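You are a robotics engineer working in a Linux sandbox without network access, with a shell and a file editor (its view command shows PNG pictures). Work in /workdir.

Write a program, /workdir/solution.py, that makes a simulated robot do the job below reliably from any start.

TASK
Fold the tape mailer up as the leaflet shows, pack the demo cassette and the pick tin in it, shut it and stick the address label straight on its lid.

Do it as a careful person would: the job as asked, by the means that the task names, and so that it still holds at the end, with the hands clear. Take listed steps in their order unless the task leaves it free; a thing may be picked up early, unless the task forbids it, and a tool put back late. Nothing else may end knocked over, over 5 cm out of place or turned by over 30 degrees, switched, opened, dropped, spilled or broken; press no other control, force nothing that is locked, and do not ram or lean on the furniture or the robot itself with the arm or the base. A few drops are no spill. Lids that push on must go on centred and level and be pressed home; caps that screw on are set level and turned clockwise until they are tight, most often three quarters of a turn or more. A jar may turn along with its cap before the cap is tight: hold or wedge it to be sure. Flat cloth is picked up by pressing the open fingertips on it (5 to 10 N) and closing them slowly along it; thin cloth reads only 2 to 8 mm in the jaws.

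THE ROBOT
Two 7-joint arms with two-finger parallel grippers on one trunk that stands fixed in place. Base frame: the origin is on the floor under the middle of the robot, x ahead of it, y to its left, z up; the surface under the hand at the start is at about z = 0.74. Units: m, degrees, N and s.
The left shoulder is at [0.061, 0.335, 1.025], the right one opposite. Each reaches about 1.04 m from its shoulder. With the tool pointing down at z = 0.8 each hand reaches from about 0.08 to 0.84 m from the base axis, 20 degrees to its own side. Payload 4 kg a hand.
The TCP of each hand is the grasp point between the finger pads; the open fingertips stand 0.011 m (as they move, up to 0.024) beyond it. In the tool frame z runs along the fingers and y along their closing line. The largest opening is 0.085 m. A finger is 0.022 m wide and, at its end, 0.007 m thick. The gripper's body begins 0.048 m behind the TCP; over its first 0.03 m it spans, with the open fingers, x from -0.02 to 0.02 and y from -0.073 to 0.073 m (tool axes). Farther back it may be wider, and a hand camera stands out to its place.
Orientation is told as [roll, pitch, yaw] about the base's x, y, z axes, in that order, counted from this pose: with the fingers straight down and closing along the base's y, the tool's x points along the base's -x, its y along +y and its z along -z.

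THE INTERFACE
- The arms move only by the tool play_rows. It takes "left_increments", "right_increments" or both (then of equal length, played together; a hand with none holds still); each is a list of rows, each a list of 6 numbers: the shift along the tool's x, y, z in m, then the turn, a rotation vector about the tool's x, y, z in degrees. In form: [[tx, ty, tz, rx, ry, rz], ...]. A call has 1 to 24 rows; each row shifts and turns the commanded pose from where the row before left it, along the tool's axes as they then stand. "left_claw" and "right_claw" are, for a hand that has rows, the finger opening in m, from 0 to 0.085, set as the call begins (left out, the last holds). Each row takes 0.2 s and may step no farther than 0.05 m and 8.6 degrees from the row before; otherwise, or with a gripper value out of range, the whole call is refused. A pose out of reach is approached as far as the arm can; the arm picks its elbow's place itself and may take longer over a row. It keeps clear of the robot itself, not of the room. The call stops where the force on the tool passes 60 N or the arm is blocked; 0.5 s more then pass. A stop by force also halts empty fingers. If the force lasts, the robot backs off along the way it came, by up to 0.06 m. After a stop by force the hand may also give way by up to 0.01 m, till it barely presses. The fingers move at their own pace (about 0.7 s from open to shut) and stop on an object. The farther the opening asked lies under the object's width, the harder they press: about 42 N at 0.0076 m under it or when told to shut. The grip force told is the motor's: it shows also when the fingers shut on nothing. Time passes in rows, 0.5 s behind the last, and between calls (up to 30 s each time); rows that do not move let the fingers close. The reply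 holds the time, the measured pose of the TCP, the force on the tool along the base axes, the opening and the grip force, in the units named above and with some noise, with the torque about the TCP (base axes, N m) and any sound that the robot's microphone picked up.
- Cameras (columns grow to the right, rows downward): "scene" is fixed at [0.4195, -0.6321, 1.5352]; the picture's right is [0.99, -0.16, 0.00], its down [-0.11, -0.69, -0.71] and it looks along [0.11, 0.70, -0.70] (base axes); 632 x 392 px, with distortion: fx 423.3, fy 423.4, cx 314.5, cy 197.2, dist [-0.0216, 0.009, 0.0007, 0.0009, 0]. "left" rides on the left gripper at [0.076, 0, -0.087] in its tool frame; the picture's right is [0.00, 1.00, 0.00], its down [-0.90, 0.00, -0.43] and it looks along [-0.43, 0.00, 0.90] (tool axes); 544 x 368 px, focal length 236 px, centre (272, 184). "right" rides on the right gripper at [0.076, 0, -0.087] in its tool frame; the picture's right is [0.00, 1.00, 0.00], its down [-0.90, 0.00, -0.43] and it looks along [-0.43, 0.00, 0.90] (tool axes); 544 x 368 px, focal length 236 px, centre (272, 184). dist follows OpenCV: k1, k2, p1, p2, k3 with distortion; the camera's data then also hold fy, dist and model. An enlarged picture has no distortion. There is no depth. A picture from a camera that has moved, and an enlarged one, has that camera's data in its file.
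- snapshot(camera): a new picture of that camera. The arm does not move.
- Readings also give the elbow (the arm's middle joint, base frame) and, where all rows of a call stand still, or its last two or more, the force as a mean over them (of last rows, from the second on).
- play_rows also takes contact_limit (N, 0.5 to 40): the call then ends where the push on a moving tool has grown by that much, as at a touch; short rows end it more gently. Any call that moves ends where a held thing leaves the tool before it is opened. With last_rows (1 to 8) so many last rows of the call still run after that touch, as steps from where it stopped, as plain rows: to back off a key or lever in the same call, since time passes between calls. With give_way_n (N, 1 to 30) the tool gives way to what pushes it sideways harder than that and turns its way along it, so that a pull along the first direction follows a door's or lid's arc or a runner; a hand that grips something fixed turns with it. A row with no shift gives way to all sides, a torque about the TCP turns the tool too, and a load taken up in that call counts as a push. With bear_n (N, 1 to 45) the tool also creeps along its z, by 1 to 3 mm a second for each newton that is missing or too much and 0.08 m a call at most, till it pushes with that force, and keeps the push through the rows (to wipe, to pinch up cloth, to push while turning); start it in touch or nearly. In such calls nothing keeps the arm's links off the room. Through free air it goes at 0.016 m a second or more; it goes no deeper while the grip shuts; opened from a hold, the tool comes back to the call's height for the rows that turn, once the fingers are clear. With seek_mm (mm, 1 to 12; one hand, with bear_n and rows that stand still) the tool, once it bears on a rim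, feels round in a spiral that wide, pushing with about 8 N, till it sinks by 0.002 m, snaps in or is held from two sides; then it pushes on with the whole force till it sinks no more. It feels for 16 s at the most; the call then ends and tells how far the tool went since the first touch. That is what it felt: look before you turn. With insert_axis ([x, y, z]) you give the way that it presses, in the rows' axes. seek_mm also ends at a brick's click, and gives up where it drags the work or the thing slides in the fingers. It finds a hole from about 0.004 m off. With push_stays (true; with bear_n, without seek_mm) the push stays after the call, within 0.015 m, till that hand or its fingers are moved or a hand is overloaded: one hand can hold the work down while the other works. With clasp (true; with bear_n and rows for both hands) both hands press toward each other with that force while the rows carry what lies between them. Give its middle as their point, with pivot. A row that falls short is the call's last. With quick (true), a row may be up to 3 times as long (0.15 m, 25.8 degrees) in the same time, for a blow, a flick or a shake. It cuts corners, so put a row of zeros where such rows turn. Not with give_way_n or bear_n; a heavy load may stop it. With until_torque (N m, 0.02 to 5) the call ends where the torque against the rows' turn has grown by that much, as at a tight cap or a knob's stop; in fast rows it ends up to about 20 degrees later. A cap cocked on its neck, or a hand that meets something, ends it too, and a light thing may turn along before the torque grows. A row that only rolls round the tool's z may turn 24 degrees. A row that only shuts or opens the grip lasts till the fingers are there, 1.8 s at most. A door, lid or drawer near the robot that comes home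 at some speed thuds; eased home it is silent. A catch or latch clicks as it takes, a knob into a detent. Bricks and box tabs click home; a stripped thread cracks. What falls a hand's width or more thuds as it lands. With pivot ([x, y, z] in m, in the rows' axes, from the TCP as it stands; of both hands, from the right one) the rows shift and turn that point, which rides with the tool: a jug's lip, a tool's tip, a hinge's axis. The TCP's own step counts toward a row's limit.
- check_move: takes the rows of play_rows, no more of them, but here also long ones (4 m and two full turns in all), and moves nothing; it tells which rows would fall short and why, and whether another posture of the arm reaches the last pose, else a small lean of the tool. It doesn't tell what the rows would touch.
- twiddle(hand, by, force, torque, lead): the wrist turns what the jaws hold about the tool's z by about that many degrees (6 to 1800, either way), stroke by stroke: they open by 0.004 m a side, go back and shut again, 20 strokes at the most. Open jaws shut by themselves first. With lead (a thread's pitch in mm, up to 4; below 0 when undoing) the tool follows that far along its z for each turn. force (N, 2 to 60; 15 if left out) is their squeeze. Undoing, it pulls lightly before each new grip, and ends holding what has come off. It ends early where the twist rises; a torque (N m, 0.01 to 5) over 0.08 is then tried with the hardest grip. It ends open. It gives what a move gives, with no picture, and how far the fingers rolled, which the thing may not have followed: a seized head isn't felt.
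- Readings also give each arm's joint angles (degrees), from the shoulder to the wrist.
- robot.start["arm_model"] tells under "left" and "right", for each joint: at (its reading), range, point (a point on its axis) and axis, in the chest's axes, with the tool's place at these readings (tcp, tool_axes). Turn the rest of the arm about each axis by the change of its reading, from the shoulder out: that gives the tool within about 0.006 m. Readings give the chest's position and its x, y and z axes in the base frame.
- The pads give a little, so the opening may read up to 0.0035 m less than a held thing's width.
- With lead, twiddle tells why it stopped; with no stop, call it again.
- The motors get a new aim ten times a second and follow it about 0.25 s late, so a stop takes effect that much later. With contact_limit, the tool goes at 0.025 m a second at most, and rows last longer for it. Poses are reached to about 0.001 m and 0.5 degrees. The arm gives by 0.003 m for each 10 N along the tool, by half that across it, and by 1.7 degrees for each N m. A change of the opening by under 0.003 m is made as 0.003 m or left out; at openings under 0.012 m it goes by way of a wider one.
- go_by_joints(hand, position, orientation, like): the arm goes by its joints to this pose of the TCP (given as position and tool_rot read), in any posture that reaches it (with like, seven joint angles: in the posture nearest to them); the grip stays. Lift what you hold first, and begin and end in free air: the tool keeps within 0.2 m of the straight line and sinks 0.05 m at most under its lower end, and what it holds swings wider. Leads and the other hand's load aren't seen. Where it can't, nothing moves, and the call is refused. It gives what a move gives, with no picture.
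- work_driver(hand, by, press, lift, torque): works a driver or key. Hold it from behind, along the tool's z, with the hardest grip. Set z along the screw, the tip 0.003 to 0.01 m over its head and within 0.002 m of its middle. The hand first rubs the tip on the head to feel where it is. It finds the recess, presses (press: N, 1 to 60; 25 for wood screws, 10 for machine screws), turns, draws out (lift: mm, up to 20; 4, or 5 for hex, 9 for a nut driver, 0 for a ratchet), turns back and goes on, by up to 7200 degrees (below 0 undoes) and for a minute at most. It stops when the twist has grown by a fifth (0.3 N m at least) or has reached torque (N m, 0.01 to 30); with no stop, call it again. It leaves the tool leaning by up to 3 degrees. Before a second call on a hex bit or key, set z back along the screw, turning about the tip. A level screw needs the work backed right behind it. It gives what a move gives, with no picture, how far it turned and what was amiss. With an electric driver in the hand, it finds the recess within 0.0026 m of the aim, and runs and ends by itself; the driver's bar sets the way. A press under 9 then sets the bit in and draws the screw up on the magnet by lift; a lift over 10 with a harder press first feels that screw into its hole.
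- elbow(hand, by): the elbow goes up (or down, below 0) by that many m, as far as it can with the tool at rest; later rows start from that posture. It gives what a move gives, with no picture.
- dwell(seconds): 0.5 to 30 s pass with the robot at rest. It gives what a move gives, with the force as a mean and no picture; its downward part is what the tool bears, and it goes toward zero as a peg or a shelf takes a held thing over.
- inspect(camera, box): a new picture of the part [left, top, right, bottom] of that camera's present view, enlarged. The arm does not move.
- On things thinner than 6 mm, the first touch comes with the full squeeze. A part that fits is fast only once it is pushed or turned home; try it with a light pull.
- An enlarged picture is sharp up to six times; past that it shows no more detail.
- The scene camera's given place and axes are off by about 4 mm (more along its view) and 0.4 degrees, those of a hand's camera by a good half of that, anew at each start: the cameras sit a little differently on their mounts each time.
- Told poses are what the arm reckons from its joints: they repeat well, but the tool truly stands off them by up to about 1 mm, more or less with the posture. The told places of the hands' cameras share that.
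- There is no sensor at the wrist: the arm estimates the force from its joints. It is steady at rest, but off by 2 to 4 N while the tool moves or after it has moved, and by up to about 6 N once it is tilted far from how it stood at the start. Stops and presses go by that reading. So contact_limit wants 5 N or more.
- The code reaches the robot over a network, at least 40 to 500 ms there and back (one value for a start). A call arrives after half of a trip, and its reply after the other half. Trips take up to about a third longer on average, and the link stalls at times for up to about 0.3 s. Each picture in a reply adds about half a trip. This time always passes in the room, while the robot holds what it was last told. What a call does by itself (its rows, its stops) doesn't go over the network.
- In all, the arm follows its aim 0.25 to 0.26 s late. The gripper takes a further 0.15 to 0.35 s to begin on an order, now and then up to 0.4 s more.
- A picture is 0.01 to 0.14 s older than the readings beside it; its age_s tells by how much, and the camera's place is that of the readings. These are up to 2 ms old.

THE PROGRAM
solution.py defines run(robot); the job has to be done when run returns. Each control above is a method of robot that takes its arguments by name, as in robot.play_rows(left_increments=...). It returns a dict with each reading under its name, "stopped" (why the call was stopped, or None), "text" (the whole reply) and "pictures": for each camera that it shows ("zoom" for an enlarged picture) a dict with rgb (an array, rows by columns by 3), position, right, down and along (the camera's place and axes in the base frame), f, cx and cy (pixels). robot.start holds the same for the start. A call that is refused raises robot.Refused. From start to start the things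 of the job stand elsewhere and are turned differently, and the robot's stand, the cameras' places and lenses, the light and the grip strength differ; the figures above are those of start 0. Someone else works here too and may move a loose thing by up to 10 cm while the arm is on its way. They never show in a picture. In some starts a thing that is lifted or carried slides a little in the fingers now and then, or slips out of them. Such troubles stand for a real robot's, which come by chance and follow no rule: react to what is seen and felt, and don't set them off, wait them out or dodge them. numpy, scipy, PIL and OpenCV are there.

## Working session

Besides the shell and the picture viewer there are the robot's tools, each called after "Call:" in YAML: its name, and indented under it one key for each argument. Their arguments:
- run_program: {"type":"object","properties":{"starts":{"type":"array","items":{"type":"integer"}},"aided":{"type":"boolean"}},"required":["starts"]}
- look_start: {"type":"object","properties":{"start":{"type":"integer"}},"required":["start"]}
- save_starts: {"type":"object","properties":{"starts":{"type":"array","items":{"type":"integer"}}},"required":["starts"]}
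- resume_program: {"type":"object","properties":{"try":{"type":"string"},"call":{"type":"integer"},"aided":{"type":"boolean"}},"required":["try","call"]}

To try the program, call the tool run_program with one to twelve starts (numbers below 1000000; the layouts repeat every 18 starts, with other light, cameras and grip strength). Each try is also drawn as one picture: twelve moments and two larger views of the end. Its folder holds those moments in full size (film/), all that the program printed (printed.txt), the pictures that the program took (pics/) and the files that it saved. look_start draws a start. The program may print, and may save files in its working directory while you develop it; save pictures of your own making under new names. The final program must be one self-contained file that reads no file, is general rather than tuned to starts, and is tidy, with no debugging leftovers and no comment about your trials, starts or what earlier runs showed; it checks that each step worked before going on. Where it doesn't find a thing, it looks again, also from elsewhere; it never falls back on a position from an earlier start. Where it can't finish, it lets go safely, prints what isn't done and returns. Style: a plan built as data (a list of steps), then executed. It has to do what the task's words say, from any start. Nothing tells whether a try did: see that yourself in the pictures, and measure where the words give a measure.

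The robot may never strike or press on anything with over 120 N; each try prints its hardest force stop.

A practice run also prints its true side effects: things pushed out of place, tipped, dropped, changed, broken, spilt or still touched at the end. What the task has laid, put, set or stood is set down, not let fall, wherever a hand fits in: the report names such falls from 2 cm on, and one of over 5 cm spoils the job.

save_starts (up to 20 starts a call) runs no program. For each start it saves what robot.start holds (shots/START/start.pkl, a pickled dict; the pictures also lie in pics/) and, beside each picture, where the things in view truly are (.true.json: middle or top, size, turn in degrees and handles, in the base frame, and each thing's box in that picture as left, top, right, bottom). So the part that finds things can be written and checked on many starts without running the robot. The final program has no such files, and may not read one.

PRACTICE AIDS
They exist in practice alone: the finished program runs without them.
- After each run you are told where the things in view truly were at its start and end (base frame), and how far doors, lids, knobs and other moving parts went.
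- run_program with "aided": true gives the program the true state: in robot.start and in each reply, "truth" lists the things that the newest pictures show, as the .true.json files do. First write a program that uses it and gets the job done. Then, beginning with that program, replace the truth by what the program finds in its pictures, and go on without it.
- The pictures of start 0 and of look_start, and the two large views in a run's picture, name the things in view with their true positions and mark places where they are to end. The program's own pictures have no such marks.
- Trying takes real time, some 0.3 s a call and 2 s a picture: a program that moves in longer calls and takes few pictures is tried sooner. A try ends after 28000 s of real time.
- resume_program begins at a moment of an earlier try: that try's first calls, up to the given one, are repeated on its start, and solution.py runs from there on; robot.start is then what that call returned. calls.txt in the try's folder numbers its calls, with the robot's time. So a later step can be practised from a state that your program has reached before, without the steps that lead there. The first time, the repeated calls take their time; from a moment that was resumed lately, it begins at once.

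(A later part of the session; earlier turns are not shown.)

```bash
cd /workdir/src; cat p1_base.py p2_vision.py
```

```text
"""Fold the tape mailer, pack it, shut it and stick the label on.

Lengths are in mm and angles in degrees. The mailer's frame lies on the table under the middle of
its base, with y toward the lid. Every motion is written in that frame (or in the frame of the thing
that is picked up), rehearsed to find a spot on the table where it is in reach and clear of
everything, played, and then checked with the hands' cameras. The plan is the list PLAN at the end.
"""
import contextlib
import itertools
import re
from collections import namedtuple
from functools import lru_cache, partial

import cv2
import numpy as np
from scipy import ndimage, optimize, sparse, spatial
from scipy.spatial.transform import Rotation

X, Y, Z = np.eye(3)
SIDE = {'left': 1, 'right': -1}
OTHER = {'left': 'right', 'right': 'left'}
SHOULDER = {hand: np.array([61.0, 335.0 * s, 1025.0]) for hand, s in SIDE.items()}
WRIST = 309.0                    # from the TCP back to the middle of the wrist
REACH = (265.0, 730.0)           # from the shoulder to the middle of the wrist
TWIST = 150.0                    # of the camera, from the line shoulder to hand
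TABLE_HEIGHT = 740.0             # nominal; measured at the start


class Failed(Exception):
    """A step did not do what it should."""


# ------------------------------------------------------------------------------------- geometry

def cos(angle):
    return np.cos(np.radians(angle))


def sin(angle):
    return np.sin(np.radians(angle))


def wrap(angle):
    return (angle + 180) % 360 - 180


def unit(vector):
    return np.asarray(vector, float) / np.linalg.norm(vector)


def turn(axis, angle):
    return Rotation.from_rotvec(unit(axis) * np.radians(angle)).as_matrix()


def heading(vector):
    return np.degrees(np.arctan2(vector[..., 1], vector[..., 0]))


def level(angle):
    return np.array([cos(angle), sin(angle), 0.0])


def lean(x=0, y=0):
    """The way up an arm that leans by these angles toward x and toward y."""
    return unit([np.tan(np.radians(x)), np.tan(np.radians(y)), 1])


def tilted(toward, angle):
    return unit(toward) * sin(angle) + Z * cos(angle)


def rectangle(length, width):
    return np.array([(1, 1), (-1, 1), (-1, -1), (1, -1)]) * (length / 2, width / 2)


def along_outline(corners, spacing):
    """Points along a closed polygon, and the direction of the side that each lies on."""
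    points, directions = [], []
    for a, b in zip(corners, np.roll(corners, -1, axis=0)):
        n = max(1, int(np.linalg.norm(b - a) / spacing))
        points += [a + (b - a) * (k + 0.5) / n for k in range(n)]
        directions += [unit(b - a)] * n
    return np.array(points), np.array(directions)


class Pose(namedtuple('Pose', 'at axes')):
    """The TCP's place and the tool's axes (columns)."""

    def shifted(self, by):
        return Pose(self.at + by, self.axes)

    def backed(self, distance, rise=0):
        return self.shifted(Z * rise - self.axes[:, 2] * distance)


class Frame:
    """A level frame in the base frame."""

    def __init__(self, x, y, z, yaw):
        self.origin, self.yaw = np.array([x, y, z], float), float(yaw)
        self.axes = np.column_stack([level(yaw), level(yaw + 90), Z])

    def points(self, local):
        return np.asarray(local) @ self.axes.T + self.origin

    def pose(self, local):
        return Pose(self.points(local.at), self.axes @ local.axes)

    def local(self, pose):
        return Pose((pose.at - self.origin) @ self.axes, self.axes.T @ pose.axes)


BASE = Frame(0, 0, 0, 0)


# ----------------------------------------------------------------------------------------- hand

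TIP_CORNERS = np.array([(8, 6.5, 0), (11, 6.5, -4), (11, 13, -6.5)])


def tip_length(gap):
    """How far the fingertips stand beyond the TCP at this opening."""
    return np.interp(gap, [0, 20, 40, 60, 75, 85], [24, 23.5, 21.8, 18.5, 14.5, 11])


def tip_at(point, up, camera, gap=0, finger=None):
    """The pose that has the middle of the fingertips (or the pad on the side `finger`) at point."""
    z = -unit(up)
    x = unit(camera - z * np.dot(camera, z))
    y = np.cross(z, x)
    at = np.asarray(point, float) - z * tip_length(gap)
    if finger is not None:
        at -= y * np.sign(y @ finger) * gap / 2
    return Pose(at, np.column_stack([x, y, z]))


def tip_on(point, normal, up, camera):
    """The pose that sets the shut fingertips on a surface."""
    x, y, _ = tip_at(point, up, camera).axes.T
    return tip_at(point + normal * (11 * abs(normal @ x) + 6.5 * abs(normal @ y)), up, camera)


def tip_against(point, normal, up, camera, gap=0, finger=None):
    """The pose that puts the shut fingertips, or one finger, against card whose middle is at point."""
    axes = tip_at(point, up, camera).axes
    x, y, z = -normal @ axes
    across = abs(y) if finger is None else max(np.sign(axes[:, 1] @ finger) * y, 0)
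    return tip_at(point + normal * (max(TIP_CORNERS @ [abs(x), across, z]) + CARD / 2), up, camera, gap, finger)


def block(xs, ys, zs):
    return np.array(list(itertools.product(xs, ys, zs)), float)


@lru_cache(None)
def hand_pieces(gap):
    """The hand and wrist as convex pieces, in the tool's axes."""
    tip, pad, knuckle = tip_length(gap), gap / 2, (61 + gap / 7, -64 + gap / 8.5)
    pieces = [block((-20, 20), (-41, 41), (-103, -48)), block((62, 97), (-21, 21), (-116, -84)),
              block((-52, -30), (-20, 20), (-121, -84)), block((30, 77), (-46, 46), (-166, -140)),
              np.array([level(a) * r + Z * z for a in range(0, 360, 45) for r, z in ((38, -95), (46, -140), (46, -340))])]
    for s in (1, -1):
        pieces.append(np.vstack([block((-11, 11), (s * pad, s * (pad + 6.5)), [tip]),
                                 block((-11, 11), (s * pad, s * (pad + 13)), (tip - 7, tip - 40))]))
        pieces.append(np.vstack([block((-13, 13), (s * pad, s * (pad + 13)), [tip - 40]),
                                 block((-20, 20), (s * 10, s * knuckle[0]), (knuckle[1], knuckle[1] - 10))]))
    return pieces


def thinned(points, cell):
    """The first point in each cell."""
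    return points[np.unique(np.round(points / cell) @ (1, 1e3, 1e6), return_index=True)[1]]


@lru_cache(None)
def hand_cloud(gap):
    lines = [np.linspace(a, b, int(np.linalg.norm(b - a) / 6) + 2)
             for piece in hand_pieces(gap) for a, b in itertools.combinations(piece, 2)]
    return thinned(np.vstack(hand_pieces(gap) + lines), 16)


@lru_cache(None)
def hand_tree(gap):
    return spatial.cKDTree(hand_cloud(gap))


def reach_margin(hand, wrists, cameras):
    """How far (mm) the arm is from its limits, for wrist middles and camera directions in the base frame."""
    arm = wrists - SHOULDER[hand]
    length = np.linalg.norm(arm, axis=-1)
    twist = np.abs(wrap(heading(cameras) - heading(arm)))
    return np.minimum(np.minimum(length - REACH[0], REACH[1] - length), 3 * (TWIST - twist))


# --------------------------------------------------------------------------------------- mailer

CARD = 2.5
Panel = namedtuple('Panel', 'parent hinge outward outline')


def mirrored(half):
    return np.array(half + [(-x, y) for x, y in reversed(half)], float)


def mailer_panels():
    """The blank as it lies flat; a parent comes before the panels that hang on it."""
    panels = {
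        'base': Panel(None, None, None, rectangle(167, 98)),
        'front': Panel('base', -49, -Y, mirrored([(80.5, -104.3), (80.5, -49)])),
        'back': Panel('base', 49, Y, mirrored([(80.5, 49), (80.5, 104)])),
        'lid': Panel('back', 104, Y, mirrored([(72.2, 104), (72.2, 198.6)])),
        'tuck': Panel('lid', 198.6, Y, mirrored([(67.5, 198.6), (67.5, 228), (66, 236), (62, 242), (56, 246), (48, 247.6)]))}
    ear = np.array([(80, 52), (121, 52), (125, 56.5), (125, 86), (100, 101), (80, 102)])
    one_side = {
        'front ear': ('front', 80, ear * (1, -1)),
        'back ear': ('back', 80, ear),
        'outer wall': ('base', 83.5, [(83.5, 49), (89, 50.5), (138.6, 50.5), (138.6, -50.5), (89, -50.5), (83.5, -49)]),
        'wall top': ('outer wall', 138.6, [(138.6, 46.5), (145.2, 46.5), (145.2, -46.5), (138.6, -46.5)]),
        'inner wall': ('wall top', 145.2, [(145.2, 46.5), (198, 43.5), (198, -43.5), (145.2, -46.5)]),
        'wing': ('lid', 72.2, [(72.2, 106.5), (86, 111), (92, 115), (118, 147), (118, 176), (72.2, 192)])}
    for hand, s in SIDE.items():
        for name, (parent, hinge, outline) in one_side.items():
            parent = f'{hand} {parent}' if parent in one_side else parent
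            panels[f'{hand} {name}'] = Panel(parent, s * hinge, s * X, np.array(outline) * (s, 1))
    return panels


PANELS = mailer_panels()      # 'left' and 'right' are the robot's, with the lid toward it
HINGES = list(PANELS)[1:]
RIMS = [along_outline(panel.outline, 5) for panel in PANELS.values()]
RIM_PANEL = np.concatenate([[k] * len(points) for k, (points, _) in enumerate(RIMS)])
RIM_POINTS, RIM_WAYS = (np.pad(np.vstack(part), ((0, 0), (0, 1))) for part in zip(*RIMS))


def panel_poses(frame, folds):
    """For each panel, the axes and origin that take its flat outline to where it is at these folds."""
    poses = {'base': (frame.axes, frame.points(Z * CARD / 2))}
    for name in HINGES:
        parent, hinge, out, _ = PANELS[name]
        c, s = cos(folds[name]), sin(folds[name])
        fold = np.eye(3) + np.outer(out * (c - 1) + Z * s, out) + np.outer(Z * (c - 1) - out * s, Z)
        pivot = np.abs(out) * hinge
        axes, origin = poses[parent]
        poses[name] = (axes @ fold, origin + axes @ (pivot - fold @ pivot))
    return [np.array(part) for part in zip(*poses.values())]


def mailer_rims(frame, folds):
    """Points along the middle of every panel's edge, the edge's direction there and the panel's normal."""
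    axes, origins = (part[RIM_PANEL] for part in panel_poses(frame, folds))
    return np.einsum('nij,nj->ni', axes, RIM_POINTS) + origins, np.einsum('nij,nj->ni', axes, RIM_WAYS), axes[:, :, 2]


def mailer_pieces(frame, folds):
    """The corners of each panel, with its thickness."""
    return [np.vstack([panel.outline @ axes[:, :2].T + origin + axes[:, 2] * s * CARD / 2 for s in (1, -1)])
            for panel, axes, origin in zip(PANELS.values(), *panel_poses(frame, folds))]


# --------------------------------------------------------------------------------------- vision

def sample(image, pixels):
    """The image's values at pixels (column, row); 0 outside it."""
    flat = pixels.reshape(-1, 2)
    values = ndimage.map_coordinates(image, [flat[:, 1], flat[:, 0]], order=1, mode='constant', output=np.float32)
    return values.reshape(pixels.shape[:-1])


def table_tint(views):
    """The table's colour (logs of red and green over blue): the bluest large part of its middle."""
    xs, ys = np.arange(450, 720, 5), np.arange(-300, 300, 5)
    colours = np.stack([from_above(views, [view.colours[k] * view.seen for view in views], xs, ys, TABLE_HEIGHT)
                        for k in range(3)], axis=-1).reshape(-1, 3)
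    logs = np.log(colours[colours.min(axis=1) > 70])
    tints = logs[:, :2] - logs[:, 2:]
    low, high = np.percentile(tints[:, 0], [10, 35])
    return np.median(tints[(tints[:, 0] >= low) & (tints[:, 0] <= high)], axis=0)


class View:
    """One picture of a hand's camera. mount is that camera's shift and turn on its seat."""

    def __init__(self, hand, picture, mount, hidden_by):
        self.hand, self.mount = hand, mount
        self.centre = np.array(picture['position']) * 1000
        self.axes = np.array([picture['right'], picture['down'], picture['along']])
        self.focal, self.middle = picture['f'], np.array([picture['cx'], picture['cy']]) - 0.5
        self.size = picture['rgb'].shape[:2]
        self.colours = np.moveaxis(cv2.GaussianBlur(picture['rgb'].astype(np.float32), (0, 0), 0.6) + 2, 2, 0)
        robot = ndimage.binary_dilation(self.silhouette(hidden_by), iterations=4)
        self.seen = (~robot & (self.colours.max(axis=0) > 32)).astype(np.float32)

    def balance(self, tint):
        """Tell the colours against the table's."""
        red, green, blue = self.colours / np.exp([*tint, 0]).astype(np.float32)[:, None, None]
        self.warm = np.log(red / blue) / 0.6           # 0 on the table, 1 on card and wood
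        self.orange = np.log(red / green) / 0.27       # 1 on card and wood, 2 on the tin
        greyish = (np.abs(self.warm) < 0.2) & (self.seen > 0)
        usual = min(np.percentile(blue[greyish], 60), 205) if greyish.any() else 160
        self.pale = blue / usual                       # 1 on the table, over 1.2 on white paper
        self.excess = (red - blue) / usual             # 0 on the table, whatever its shade
        self.card = np.clip((self.warm - 0.55) / 0.2, -1, 1) * self.seen
        return self

    def in_camera(self, points, mount=None):
        mount = self.mount if mount is None else mount
        local = (points - self.centre) @ self.axes.T - mount[:3]
        return local + np.cross(local, np.radians(mount[3:]))

    def project(self, points, mount=None):
        local = self.in_camera(points, mount)
        return self.middle + self.focal * local[..., :2] / np.maximum(local[..., 2:], 5)

    def silhouette(self, pieces, scale=1):
        mask = np.zeros([int(n * scale) for n in self.size], np.uint8)
        for piece in pieces:
            piece = piece[self.in_camera(piece)[:, 2] > 15]
            if len(piece) > 2:
                pixels = ((self.project(piece) + 0.5) * scale - 0.5) * 8
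                cv2.fillConvexPoly(mask, cv2.convexHull(np.round(pixels).astype(np.int32)), 1, shift=3)
        return mask


def looks_like_card(view):
    return view.card


def looks_like_table(view):
    grey = (np.abs(view.warm) < 0.2) & (np.abs(view.orange) < 0.45) & (view.pale > 0.6) & (view.pale < 1.28)
    return ndimage.binary_opening(grey & (view.seen > 0), iterations=2).astype(np.float32)


def looks_orange(view):
    return np.clip((view.orange - 1.3) / 0.2, -1, 1) * view.seen


def looks_pale(view):
    return np.clip((view.pale - 1.12) / 0.08, -1, 1) * view.seen


def from_above(views, images, xs, ys, z):
    """Each view's image laid on the level grid xs by ys at height z."""
    grid = np.stack(np.meshgrid(xs, ys, [z], indexing='ij'), axis=-1)[:, :, 0]
    return np.array([sample(image, view.project(grid)) for view, image in zip(views, images)])


def mean_from_above(views, looks, xs, ys, z):
    """How each cell of a level grid looks, over the views that see it, and how many do."""
    seen = from_above(views, [view.seen for view in views], xs, ys, z).sum(axis=0)
    return from_above(views, [looks(view) for view in views], xs, ys, z).sum(axis=0) / np.maximum(seen, 1), seen


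def find_flat(views, looks, outlines, heights, area, cell, yaws):
    """The best place for a flat shape that looks so while its surroundings do not: (frame, contrast)."""
    radius = int(max(np.linalg.norm(outline, axis=1).max() for outline in outlines) / cell) + 5
    xs, ys = (np.arange(low - radius * cell, high + (radius + 1) * cell, cell) for low, high in area)
    templates = []
    for yaw in yaws:
        inside = np.zeros((2 * radius + 1,) * 2, np.uint8)
        for outline in outlines:
            corners = outline @ Frame(0, 0, 0, yaw).axes[:2, :2].T / cell + radius
            cv2.fillConvexPoly(inside, np.round(corners[:, ::-1] * 8).astype(np.int32), 1, shift=3)
        ring = ndimage.binary_dilation(inside, iterations=4) & (inside == 0)
        templates.append((inside / inside.sum() - ring / ring.sum()).astype(np.float32) / 2)
    best = (None, -np.inf)
    for z in heights:
        evidence = mean_from_above(views, looks, xs, ys, z)[0]
        for yaw, template in zip(yaws, templates):
            _, contrast, _, (j, i) = cv2.minMaxLoc(cv2.matchTemplate(evidence, template, cv2.TM_CCORR))
            if contrast > best[1]:
                best = (Frame(xs[i + radius], ys[j + radius], z, yaw), contrast)
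    return best


def fit_top(views, looks, size, frame, slack=3.0):
    """Settle a rectangle of this size on the edges of what looks so: (frame, contrast)."""
    images = [cv2.GaussianBlur(looks(view), (0, 0), 0.8) for view in views]
    points, ways = along_outline(rectangle(*size), 2.5)
    out = ways[:, ::-1] * (1, -1)
    bands = np.pad([points + out * d for d in (-3.5, -1.5, 1.5, 3.5)], ((0, 0), (0, 0), (0, 1)))

    def contrast(values):
        world = Frame(*values).points(bands)
        steps = [sample(image, view.project(world)) for view, image in zip(views, images)]
        seen = sum(sample(view.seen, view.project(world)).mean() for view in views)
        return sum(step[:2].mean() - step[2:].mean() for step in steps) / (2 * max(seen, 0.7))

    start = np.array([*frame.origin, frame.yaw])
    found = optimize.minimize(lambda v: 0.01 * ((v[2] - start[2]) / slack) ** 2 - contrast(v), start, method='Nelder-Mead',
                              options={'initial_simplex': start + np.vstack([np.zeros(4), 3 * np.eye(4)]), 'xatol': 0.1})
    return Frame(*found.x), contrast(found.x)


Thing = namedtuple('Thing', 'name looks size height')
TIN = Thing('pick tin', looks_orange, (58, 40), 18)
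CASSETTE = Thing('cassette', looks_pale, (97, 17), 70)       # it is known by the white part of its spine
LABEL = Thing('address label', looks_pale, (80, 56), 76)     # on its feeder
BOARD = 11


def find_thing(views, thing, table, near, span):
    """The frame of a thing's top, on the table or on the wooden board: (frame, contrast)."""
    area = [(middle - span, middle + span) for middle in near[:2]]
    heights = table + thing.height + np.array([0] if thing is LABEL else [0, BOARD])
    top = find_flat(views, thing.looks, [rectangle(*thing.size)], heights, area, 3, range(0, 180, 6))[0]
    if thing is not LABEL:
        ring = np.pad(along_outline(rectangle(*np.add(thing.size, 22)), 4)[0], ((0, 0), (0, 1)), constant_values=-thing.height)
        wooden = sum(sample(view.seen * (view.warm > 0.5), view.project(top.points(ring))).sum() for view in views)
        bare = sum(sample(looks_like_table(view), view.project(top.points(ring))).sum() for view in views)
        top.origin[2] = heights[int(wooden > bare)]
    return fit_top(views, thing.looks, thing.size, top, 3 if thing is LABEL else 0.3)


def unpack(values):
    return Frame(*values[:4]), dict(zip(HINGES, values[4:]))


def pack(frame, folds):
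    return np.array([*frame.origin, frame.yaw, *(folds[name] for name in HINGES)], float)


def cover_card(views, values, options):
    """Try each option (places in values, changes to them) and keep what covers most card and least else."""
    images = [cv2.resize(view.card, None, fx=0.5, fy=0.5, interpolation=cv2.INTER_AREA) for view in views]

    def cover(trial):
        pieces = mailer_pieces(*unpack(trial))
        return sum(image[view.silhouette(pieces, 0.5) > 0].sum() for view, image in zip(views, images))

    for places, changes in options:
        trials = [values.copy() for _ in changes]
        for trial, change in zip(trials, changes):
            trial[places] += change
        values = max(trials, key=lambda trial: cover(trial) - 0.3 * np.abs(trial - values).sum())
    return values


def match_edges(view, values, window):
    """Pair the model's outline with the card's edges: (rim points, their faces, normals, edge pixels, tried)."""
    frame, folds = unpack(values)
    points, ways, normals = mailer_rims(frame, folds)
    pixels = view.project(points)
    across = (view.project(points + ways) - pixels)[:, ::-1] * (1, -1)
    across /= np.linalg.norm(across, axis=1, keepdims=True) + 1e-9
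    mask = view.silhouette(mailer_pieces(frame, folds), 4)

    def covered(at):
        return sample(mask, (at + 0.5) * 4 - 0.5) > 0.5

    across *= np.where(covered(pixels + 3.5 * across), -1, 1)[:, None]
    faces = np.sign(np.sum((view.project(points + normals) - pixels) * across, axis=1)) * CARD / 2
    pixels = view.project(points + normals * faces[:, None])
    outer = ~covered(pixels + 0.5 * across) & ~covered(pixels + 4 * across) & covered(pixels - 3.5 * across)
    outer &= (sample(view.seen, pixels + 3 * across) > 0.9) & (sample(view.seen, pixels - 3 * across) > 0.9)
    chosen = np.flatnonzero(outer)
    offsets = np.arange(-window - 3, window + 3.1, 0.5)
    lines = pixels[chosen, None] + offsets[:, None] * across[chosen, None]
    warm, excess, seen = (sample(image, lines) for image in (view.warm, view.excess, view.seen))
    inside, outside = warm[:, :-12], warm[:, 12:]
    edge = (inside > 0.7) & (outside < 0.4) & (warm[:, 6:-6] >= 0.5) & (warm[:, 7:-5] < 0.5)
    edge &= (seen[:, :-12] > 0.9) & (seen[:, 12:] > 0.9)
    nearest = np.argmin(np.where(edge, np.abs(offsets[6:-6]), np.inf), axis=1)
    rows = np.flatnonzero(edge.any(axis=1))
    span = nearest[rows, None] + np.arange(13)
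    ramp = excess[rows[:, None], span]
    ramp = np.clip((ramp - ramp[:, -1:]) / np.maximum(ramp[:, :1] - ramp[:, -1:], 0.02), 0, 1)
    found = offsets[span[:, 0]] + 0.5 * (ramp.sum(axis=1) - 0.5)
    chosen, tried = chosen[rows], len(chosen)
    return chosen, faces[chosen], across[chosen], pixels[chosen] + found[:, None] * across[chosen], tried


def fit_mailer(views, values, spread, mounts=None):
    """Fit the model to the card's edges. Each value is held near its start by its spread; with
    mounts, the cameras' seats are fitted too. Gives the values, their doubt, and how many edges agree."""
    n, hands = len(values), list(mounts or ())
    start = np.concatenate([values] + [np.zeros(6) for _ in hands] + [np.zeros(len(views))])
    spread = np.concatenate([spread] + [[2.5] * 3 + [0.3] * 3 for _ in hands] + [np.full(len(views), 0.15)])
    now = start.copy()

    def misfit(trial, matches):
        points, _, normals = mailer_rims(*unpack(trial[:n]))
        parts = []
        for view, swell, (chosen, faces, across, edges, _) in zip(views, trial[-len(views):], matches):
            mount = trial[n + 6 * hands.index(view.hand):][:6] if hands else None
            pixels = view.project(points[chosen] + normals[chosen] * faces[:, None], mount)
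            parts.append(np.sum((pixels - edges) * across, axis=1) + swell)
        return np.concatenate(parts)

    for window in (12, 8, 5, 3, 3):
        matches = [match_edges(view, now[:n], window) for view in views]
        errors = misfit(now, matches)
        slopes = np.column_stack([misfit(now + step, matches) - errors for step in np.eye(len(now)) * 0.05]) / 0.05
        change = np.zeros(len(now))
        for _ in range(6):
            weights = 0.3 / (1 + ((errors + slopes @ change) / (window / 4)) ** 2) ** 2
            normal = slopes.T @ (slopes * weights[:, None]) + np.diag(spread ** -2.0)
            change = -np.linalg.solve(normal, slopes.T @ (weights * errors) + (now - start) / spread ** 2)
        now += change
        for k, hand in enumerate(hands):
            mounts[hand][:] = now[n + 6 * k:][:6]
    agreeing = int(np.sum(np.abs(misfit(now, matches)) < 1.2))
    return now[:n], np.sqrt(np.diag(np.linalg.inv(normal)))[:n], agreeing / max(sum(match[-1] for match in matches), 1)
```

```bash
cd /workdir/src; cat p3_arms.py p4_room.py
```

```text
# ----------------------------------------------------------------------------------------- arms

def swing(a, b):
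    return Rotation.from_matrix(a.axes.T @ b.axes).as_rotvec()


def between(a, b, count):
    shares = np.arange(1, count + 1)[:, None] / count
    turns = Rotation.from_rotvec(shares * swing(a, b)).as_matrix()
    return [Pose(at, a.axes @ part) for at, part in zip(a.at + shares * (b.at - a.at), turns)]


class Hands:
    """Both hands, moved along poses that are given in `frame`."""

    def __init__(self, frame, aim):
        self.frame, self.aim = frame, dict(aim)
        self.gap = dict.fromkeys(SIDE, 0)
        self.pressing, self.gripping, self.clicked = {}, set(), False

    def rows(self, paths, step, degrees):
        """The paths cut into rows; the hands reach their poses together, and a shorter path waits at its end."""
        rows = {hand: [self.aim[hand]] for hand in paths}
        for k in range(max(map(len, paths.values()))):
            legs = {hand: (rows[hand][-1], path[min(k, len(path) - 1)]) for hand, path in paths.items()}
            needed = max(max(np.linalg.norm(b.at - a.at) / step, np.degrees(np.linalg.norm(swing(a, b))) / degrees)
                         for a, b in legs.values())
            for hand, leg in legs.items():
                rows[hand] += between(*leg, max(1, int(np.ceil(needed - 1e-6))))
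        return {hand: poses[1:] for hand, poses in rows.items()}

    def move(self, paths, gaps=None, step=30):
        gaps = gaps or {}
        self.gap.update(gaps)
        self.gripping -= set(gaps)
        for hand in paths:
            self.pressing.pop(hand, None)
        self.follow({hand: [self.frame.pose(pose) for pose in path] for hand, path in paths.items()}, gaps, step)

    def go(self, hand, *path, gap=None, step=30):
        self.move({hand: path}, None if gap is None else {hand: gap}, step)

    def here(self, hand):
        return self.frame.local(self.aim[hand])

    def jaws(self, hand, gap):
        self.go(hand, self.here(hand), gap=gap)

    def pinch(self, hand, thinnest, thickest):
        self.jaws(hand, 0)
        self.gripping.add(hand)
        self.expect_width(hand, thinnest, thickest)

    def press(self, hand, pose, depth, creep=0.0, step=8):
        """Aim under a surface and stay there. A pressing tip creeps away from the shoulder, so aim short."""
        relaxed, target = self.aim[hand], self.frame.pose(pose)
        inward = unit((SHOULDER[hand] - target.at) * (1, 1, 0))
        pressed = target.shifted((inward * creep - Z) * depth)
        self.follow({hand: [pressed]}, {}, step)
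        self.pressing[hand] = (relaxed, pressed)

    def relax(self, hand):
        if hand in self.pressing:
            self.follow({hand: [self.pressing.pop(hand)[0]]}, {}, 12)

    def let_go(self, hand, back=60):
        """Take the load off, open if the jaws hold something, and back away along the fingers."""
        self.relax(hand)
        if hand in self.gripping:
            self.jaws(hand, min(85, round(self.width(hand)) + 22))
        self.go(hand, self.here(hand).backed(back), self.here(hand).backed(back, 30), step=40)


class Arms(Hands):
    """The real hands."""

    def __init__(self, robot):
        self.robot, self.reading = robot, robot.start
        super().__init__(BASE, {hand: self.measured(hand) for hand in SIDE})

    def measured(self, hand):
        axes = Rotation.from_euler('xyz', self.reading[f'{hand}_tool_rot'], degrees=True).as_matrix() * (-1, 1, -1)
        return Pose(np.array(self.reading[f'{hand}_position']) * 1000, axes)

    def width(self, hand):
        return self.reading[f'{hand}_finger_gap'] * 1000

    def give(self, hand):
        """How far the hand is held off its aim."""
        return (self.measured(hand).at - self.aim[hand].at) @ self.frame.axes

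    def expect_width(self, hand, thinnest, thickest):
        if not thinnest <= self.width(hand) <= thickest:
            raise Failed(f'the {hand} jaws read {self.width(hand):.1f} mm')

    def take_stock(self, hands=SIDE):
        self.aim.update({hand: self.measured(hand) for hand in hands})

    def note(self, reply):
        self.reading = reply
        self.clicked |= 'click' in reply['text']
        return reply

    def wait(self, seconds):
        self.note(self.robot.dwell(seconds=seconds))

    def follow(self, paths, gaps, step):
        rows = self.rows(paths, step, 8.4)
        for first in range(0, len(next(iter(rows.values()))), 24):
            order = {f'{hand}_claw': gap / 1000 for hand, gap in gaps.items()}
            for hand, poses in rows.items():
                poses = [self.aim[hand]] + poses[first:first + 24]
                order[f'{hand}_increments'] = [[*((b.at - a.at) @ a.axes / 1000).tolist(), *np.degrees(swing(a, b)).tolist()]
                                               for a, b in zip(poses, poses[1:])]
                self.aim[hand] = poses[-1]
            reply = self.note(self.robot.play_rows(**order))
            stopped = reply['stopped'] or ('out of reach' if 'out of reach' in reply['text'] else '')
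            if not stopped:
                continue
            self.take_stock()
            if 'held thing' not in stopped:
                raise Failed(stopped)
            for hand, (_, pressed) in self.pressing.items():
                self.follow({hand: [pressed]}, {}, 8)
            played = first + int(re.search(r'row (\d+)', stopped)[1])
            return self.follow({hand: poses[played - 1:] for hand, poses in rows.items()}, gaps, min(1.3 * step, 48))


class Rehearsal(Hands):
    """Hands that only note where a motion takes them."""

    def __init__(self, frame, aim):
        super().__init__(frame, aim)
        self.moments, self.poses = [], []

    def width(self, hand):
        return self.gap[hand]

    def give(self, hand):
        return np.zeros(3)

    def expect_width(self, hand, thinnest, thickest):
        self.gap[hand] = round((thinnest + thickest) / 2)

    def wait(self, seconds):
        pass

    def follow(self, paths, gaps, step):
        rows = self.rows(paths, 35, 20)
        for poses in zip(*rows.values()):
            for hand, pose in zip(rows, poses):
                self.aim[hand] = pose
                self.poses.append((pose, self.gap[hand]))
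            self.moments.append({hand: (self.aim[hand], self.gap[hand]) for hand in SIDE})

    def wrists(self, hand):
        """The wrist's places and the camera's directions."""
        poses = [moment[hand][0] for moment in self.moments]
        return np.array([pose.backed(WRIST).at for pose in poses]), np.array([pose.axes[:, 0] for pose in poses])

    def swept(self):
        return np.vstack([hand_cloud(gap) @ pose.axes.T + pose.at for pose, gap in self.poses])

    def apart(self):
        """The least distance between the hands, as far as it is small."""
        least = 60
        for (left, left_gap), (right, right_gap) in (moment.values() for moment in self.moments):
            cloud = (hand_cloud(right_gap) @ right.axes.T + right.at - left.at) @ left.axes
            least = min(least, hand_tree(left_gap).query(cloud, distance_upper_bound=least)[0].min())
        return least


# ----------------------------------------------------------------------------------------- room

def dread(margin, scale):
    """A cost that is 1 at no margin and fades as the margin grows."""
    return np.exp(np.minimum(-margin / scale, 0)) + np.maximum(-margin / scale, 0)


def underside(cloud, cell=10):
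    """The lowest points of a cloud, which are all that can meet things that stand on the table."""
    cloud = cloud[cloud[:, 2] < Room.ZS[-1]]
    return thinned(cloud[np.argsort(cloud[:, 2])], (cell, cell, np.inf))


class Room:
    """Where the table ends, and how far it is from anywhere to what stands on it."""

    CELL = 6
    XS, YS, ZS = np.arange(0, 1200, CELL), np.arange(-810, 810, CELL), np.arange(0, 330, CELL)

    def __init__(self, views, mailer, boxes):
        """boxes: (frame of the top, size) of the tall things that were made out."""
        self.table = mailer.origin[2]
        table, seen = mean_from_above(views, looks_like_table, self.XS, self.YS, self.table)
        wooden = mean_from_above(views, looks_like_card, self.XS, self.YS, self.table)[0] > 0
        blank = self.covered([mailer.points(np.pad(panel.outline, ((0, 0), (0, 1)))) for panel in PANELS.values()])
        known = (seen > 0.9) & ~ndimage.binary_dilation(blank, iterations=2)
        ahead = np.abs(self.YS) < 300
        share = (table * known)[:, ahead].sum(axis=1) / np.maximum(known[:, ahead].sum(axis=1), 1)
        rise = np.convolve(share, [1] * 6 + [-1] * 6, 'same')
        self.edge = self.XS[np.argmax(np.where((self.XS > 180) & (self.XS < mailer.origin[0]), rise, -9))] - self.CELL / 2
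        taken = ndimage.binary_opening(known & (table < 0.3) & (self.XS > self.edge + 12)[:, None], iterations=1)
        tall = ndimage.binary_fill_holes(np.pad(taken & ~wooden, ((0, 1), (0, 0)), constant_values=True))[:-1]
        heights = np.maximum(2 * self.CELL * ndimage.distance_transform_edt(tall), 24 * taken)
        for top, size in boxes:
            outline = top.points(np.pad(rectangle(*size), ((0, 0), (0, 1))))
            heights = np.maximum(heights, self.covered([outline]) * (top.origin[2] - self.table + 3))
        self.distance = (ndimage.distance_transform_edt(heights[:, :, None] <= self.ZS) - 0.5).astype(np.float32) * self.CELL

    def covered(self, outlines):
        mask = np.zeros((len(self.XS), len(self.YS)), np.uint8)
        for outline in outlines:
            cells = (outline[:, 1::-1] - (self.YS[0], self.XS[0])) / self.CELL
            cv2.fillConvexPoly(mask, np.round(cells * 8).astype(np.int32), 1, shift=3)
        return mask

    def clearance(self, cloud, yaw, xs, ys):
        """How near a cloud comes to anything, with its frame turned by yaw and set at each of xs by ys."""
        x, y, z = (cloud @ Frame(0, 0, 0, yaw).axes.T).T
        i, j, k = (np.clip(np.round((values - grid[0]) / self.CELL), 0, len(grid) - 1).astype(int) for values, grid in
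                   ((np.add.outer(xs, x), self.XS), (np.add.outer(ys, y), self.YS), (z, self.ZS)))
        return self.distance[i[:, None], j[None], k].min(axis=2)

    def reach(self, hand, wrists, cameras, yaw, xs, ys):
        axes = Frame(0, 0, 0, yaw).axes
        origins = np.stack(np.meshgrid(xs, ys, [self.table], indexing='ij'), axis=-1)
        return reach_margin(hand, wrists @ axes.T + origins, cameras @ axes.T).min(axis=2)

    def costs(self, rehearsal, card, yaws, xs, ys):
        """How awkward a rehearsed motion is with the mailer (its points: card) at each of yaws by xs by ys."""
        hands = underside(rehearsal.swept())
        footing = np.vstack([hands[hands[:, 2] < 5], block((-85, 85), (-50, 50), [0])])
        wrists = {hand: rehearsal.wrists(hand) for hand in SIDE}
        costs = []
        for yaw in yaws:
            axes = Frame(0, 0, 0, yaw).axes
            around = self.clearance(card, yaw, xs, ys)
            cost = dread(self.clearance(hands, yaw, xs, ys) - 6, 8) + dread(around - 4, 6) + 0.5 * dread(around, 70)
            cost += dread((footing @ axes[0]).min() + np.array(xs)[:, None] - self.edge - 6, 7)
            cost += dread(((wrists['left'][0] - wrists['right'][0]) @ axes[1]).min() - 100, 40)
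            costs.append(cost + sum(dread(self.reach(hand, *wrists[hand], yaw, xs, ys), 14) for hand in SIDE))
        return np.array(costs)

    def route(self, start, goal, card, grip):
        """Frames along which the mailer can slide from start to goal, held at the point grip."""
        ends = np.array([[start.yaw, *start.origin[:2]], [start.yaw + wrap(goal.yaw - start.yaw), *goal.origin[:2]]])
        path = np.linspace(*ends, 25)
        if min(self.clearance(card, yaw, [x], [y]).item() for yaw, x, y in path) < 14:
            path = self.way_round(ends, card, grip)
        travel = np.cumsum(np.linalg.norm(np.diff(path, axis=0, prepend=path[:1]) * (3, 1, 1), axis=1))
        marks = np.linspace(0, travel[-1], int(travel[-1] / 18) + 2)
        return [Frame(x, y, self.table, yaw) for yaw, x, y in zip(*(np.interp(marks, travel, part) for part in path.T))]

    def way_round(self, ends, card, grip):
        grids = ends[0, 0] + np.arange(-270, 271, 6), np.arange(330, 790, 10), np.arange(-280, 340, 10)
        yaws, xs, ys = grids
        costs = []
        for yaw in yaws[:60]:
            nearest = (card @ Frame(0, 0, 0, yaw).axes[0]).min() + xs[:, None]
            reach = np.max([self.reach(hand, [grip + Z * 333], level(-yaw), yaw, xs, ys) for hand in SIDE], axis=0)
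            costs.append(1 + 40 * dread(self.clearance(card, yaw, xs, ys) - 4, 6) + np.maximum(self.edge - nearest, 0) / 60
                         + 20 * (dread(xs[:, None] - self.edge - 30, 12) + dread(nearest - 170, 12) + dread(reach, 10)))
        costs = np.array(costs)[np.arange(len(yaws)) % 60]
        nodes = np.arange(costs.size).reshape(costs.shape)
        links = []
        for step in list(itertools.product((-1, 0, 1), repeat=3))[14:]:
            a, b = (tuple(slice(max(0, -s * d), n - max(0, s * d)) for d, n in zip(step, costs.shape)) for s in (1, -1))
            links.append([((costs[a] + costs[b]) * np.linalg.norm(np.multiply(step, (15, 10, 10)))), nodes[a], nodes[b]])
        weights, a, b = (np.concatenate([part.ravel() for part in parts]) for parts in zip(*links))

        def node(place):
            return nodes[tuple(np.abs(grid - value).argmin() for grid, value in zip(grids, place))]

        lengths, before = sparse.csgraph.dijkstra(sparse.csr_matrix((weights, (a, b)), (costs.size,) * 2), directed=False,
                                                  indices=node(ends[0]), return_predecessors=True)
        goal = min((ends[1] + (turns, 0, 0) for turns in (-360, 0, 360) if yaws[0] <= ends[1, 0] + turns <= yaws[-1]),
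                   key=lambda place: lengths[node(place)])
        chain = [node(goal)]
        while before[chain[-1]] >= 0:
            chain.append(before[chain[-1]])
        path = np.column_stack([grid[index] for grid, index in zip(grids, np.unravel_index(chain[::-1], costs.shape))])
        return np.vstack([ends[0], ndimage.gaussian_filter1d(path, 1.2, axis=0, mode='nearest')[1:-1], goal])
```

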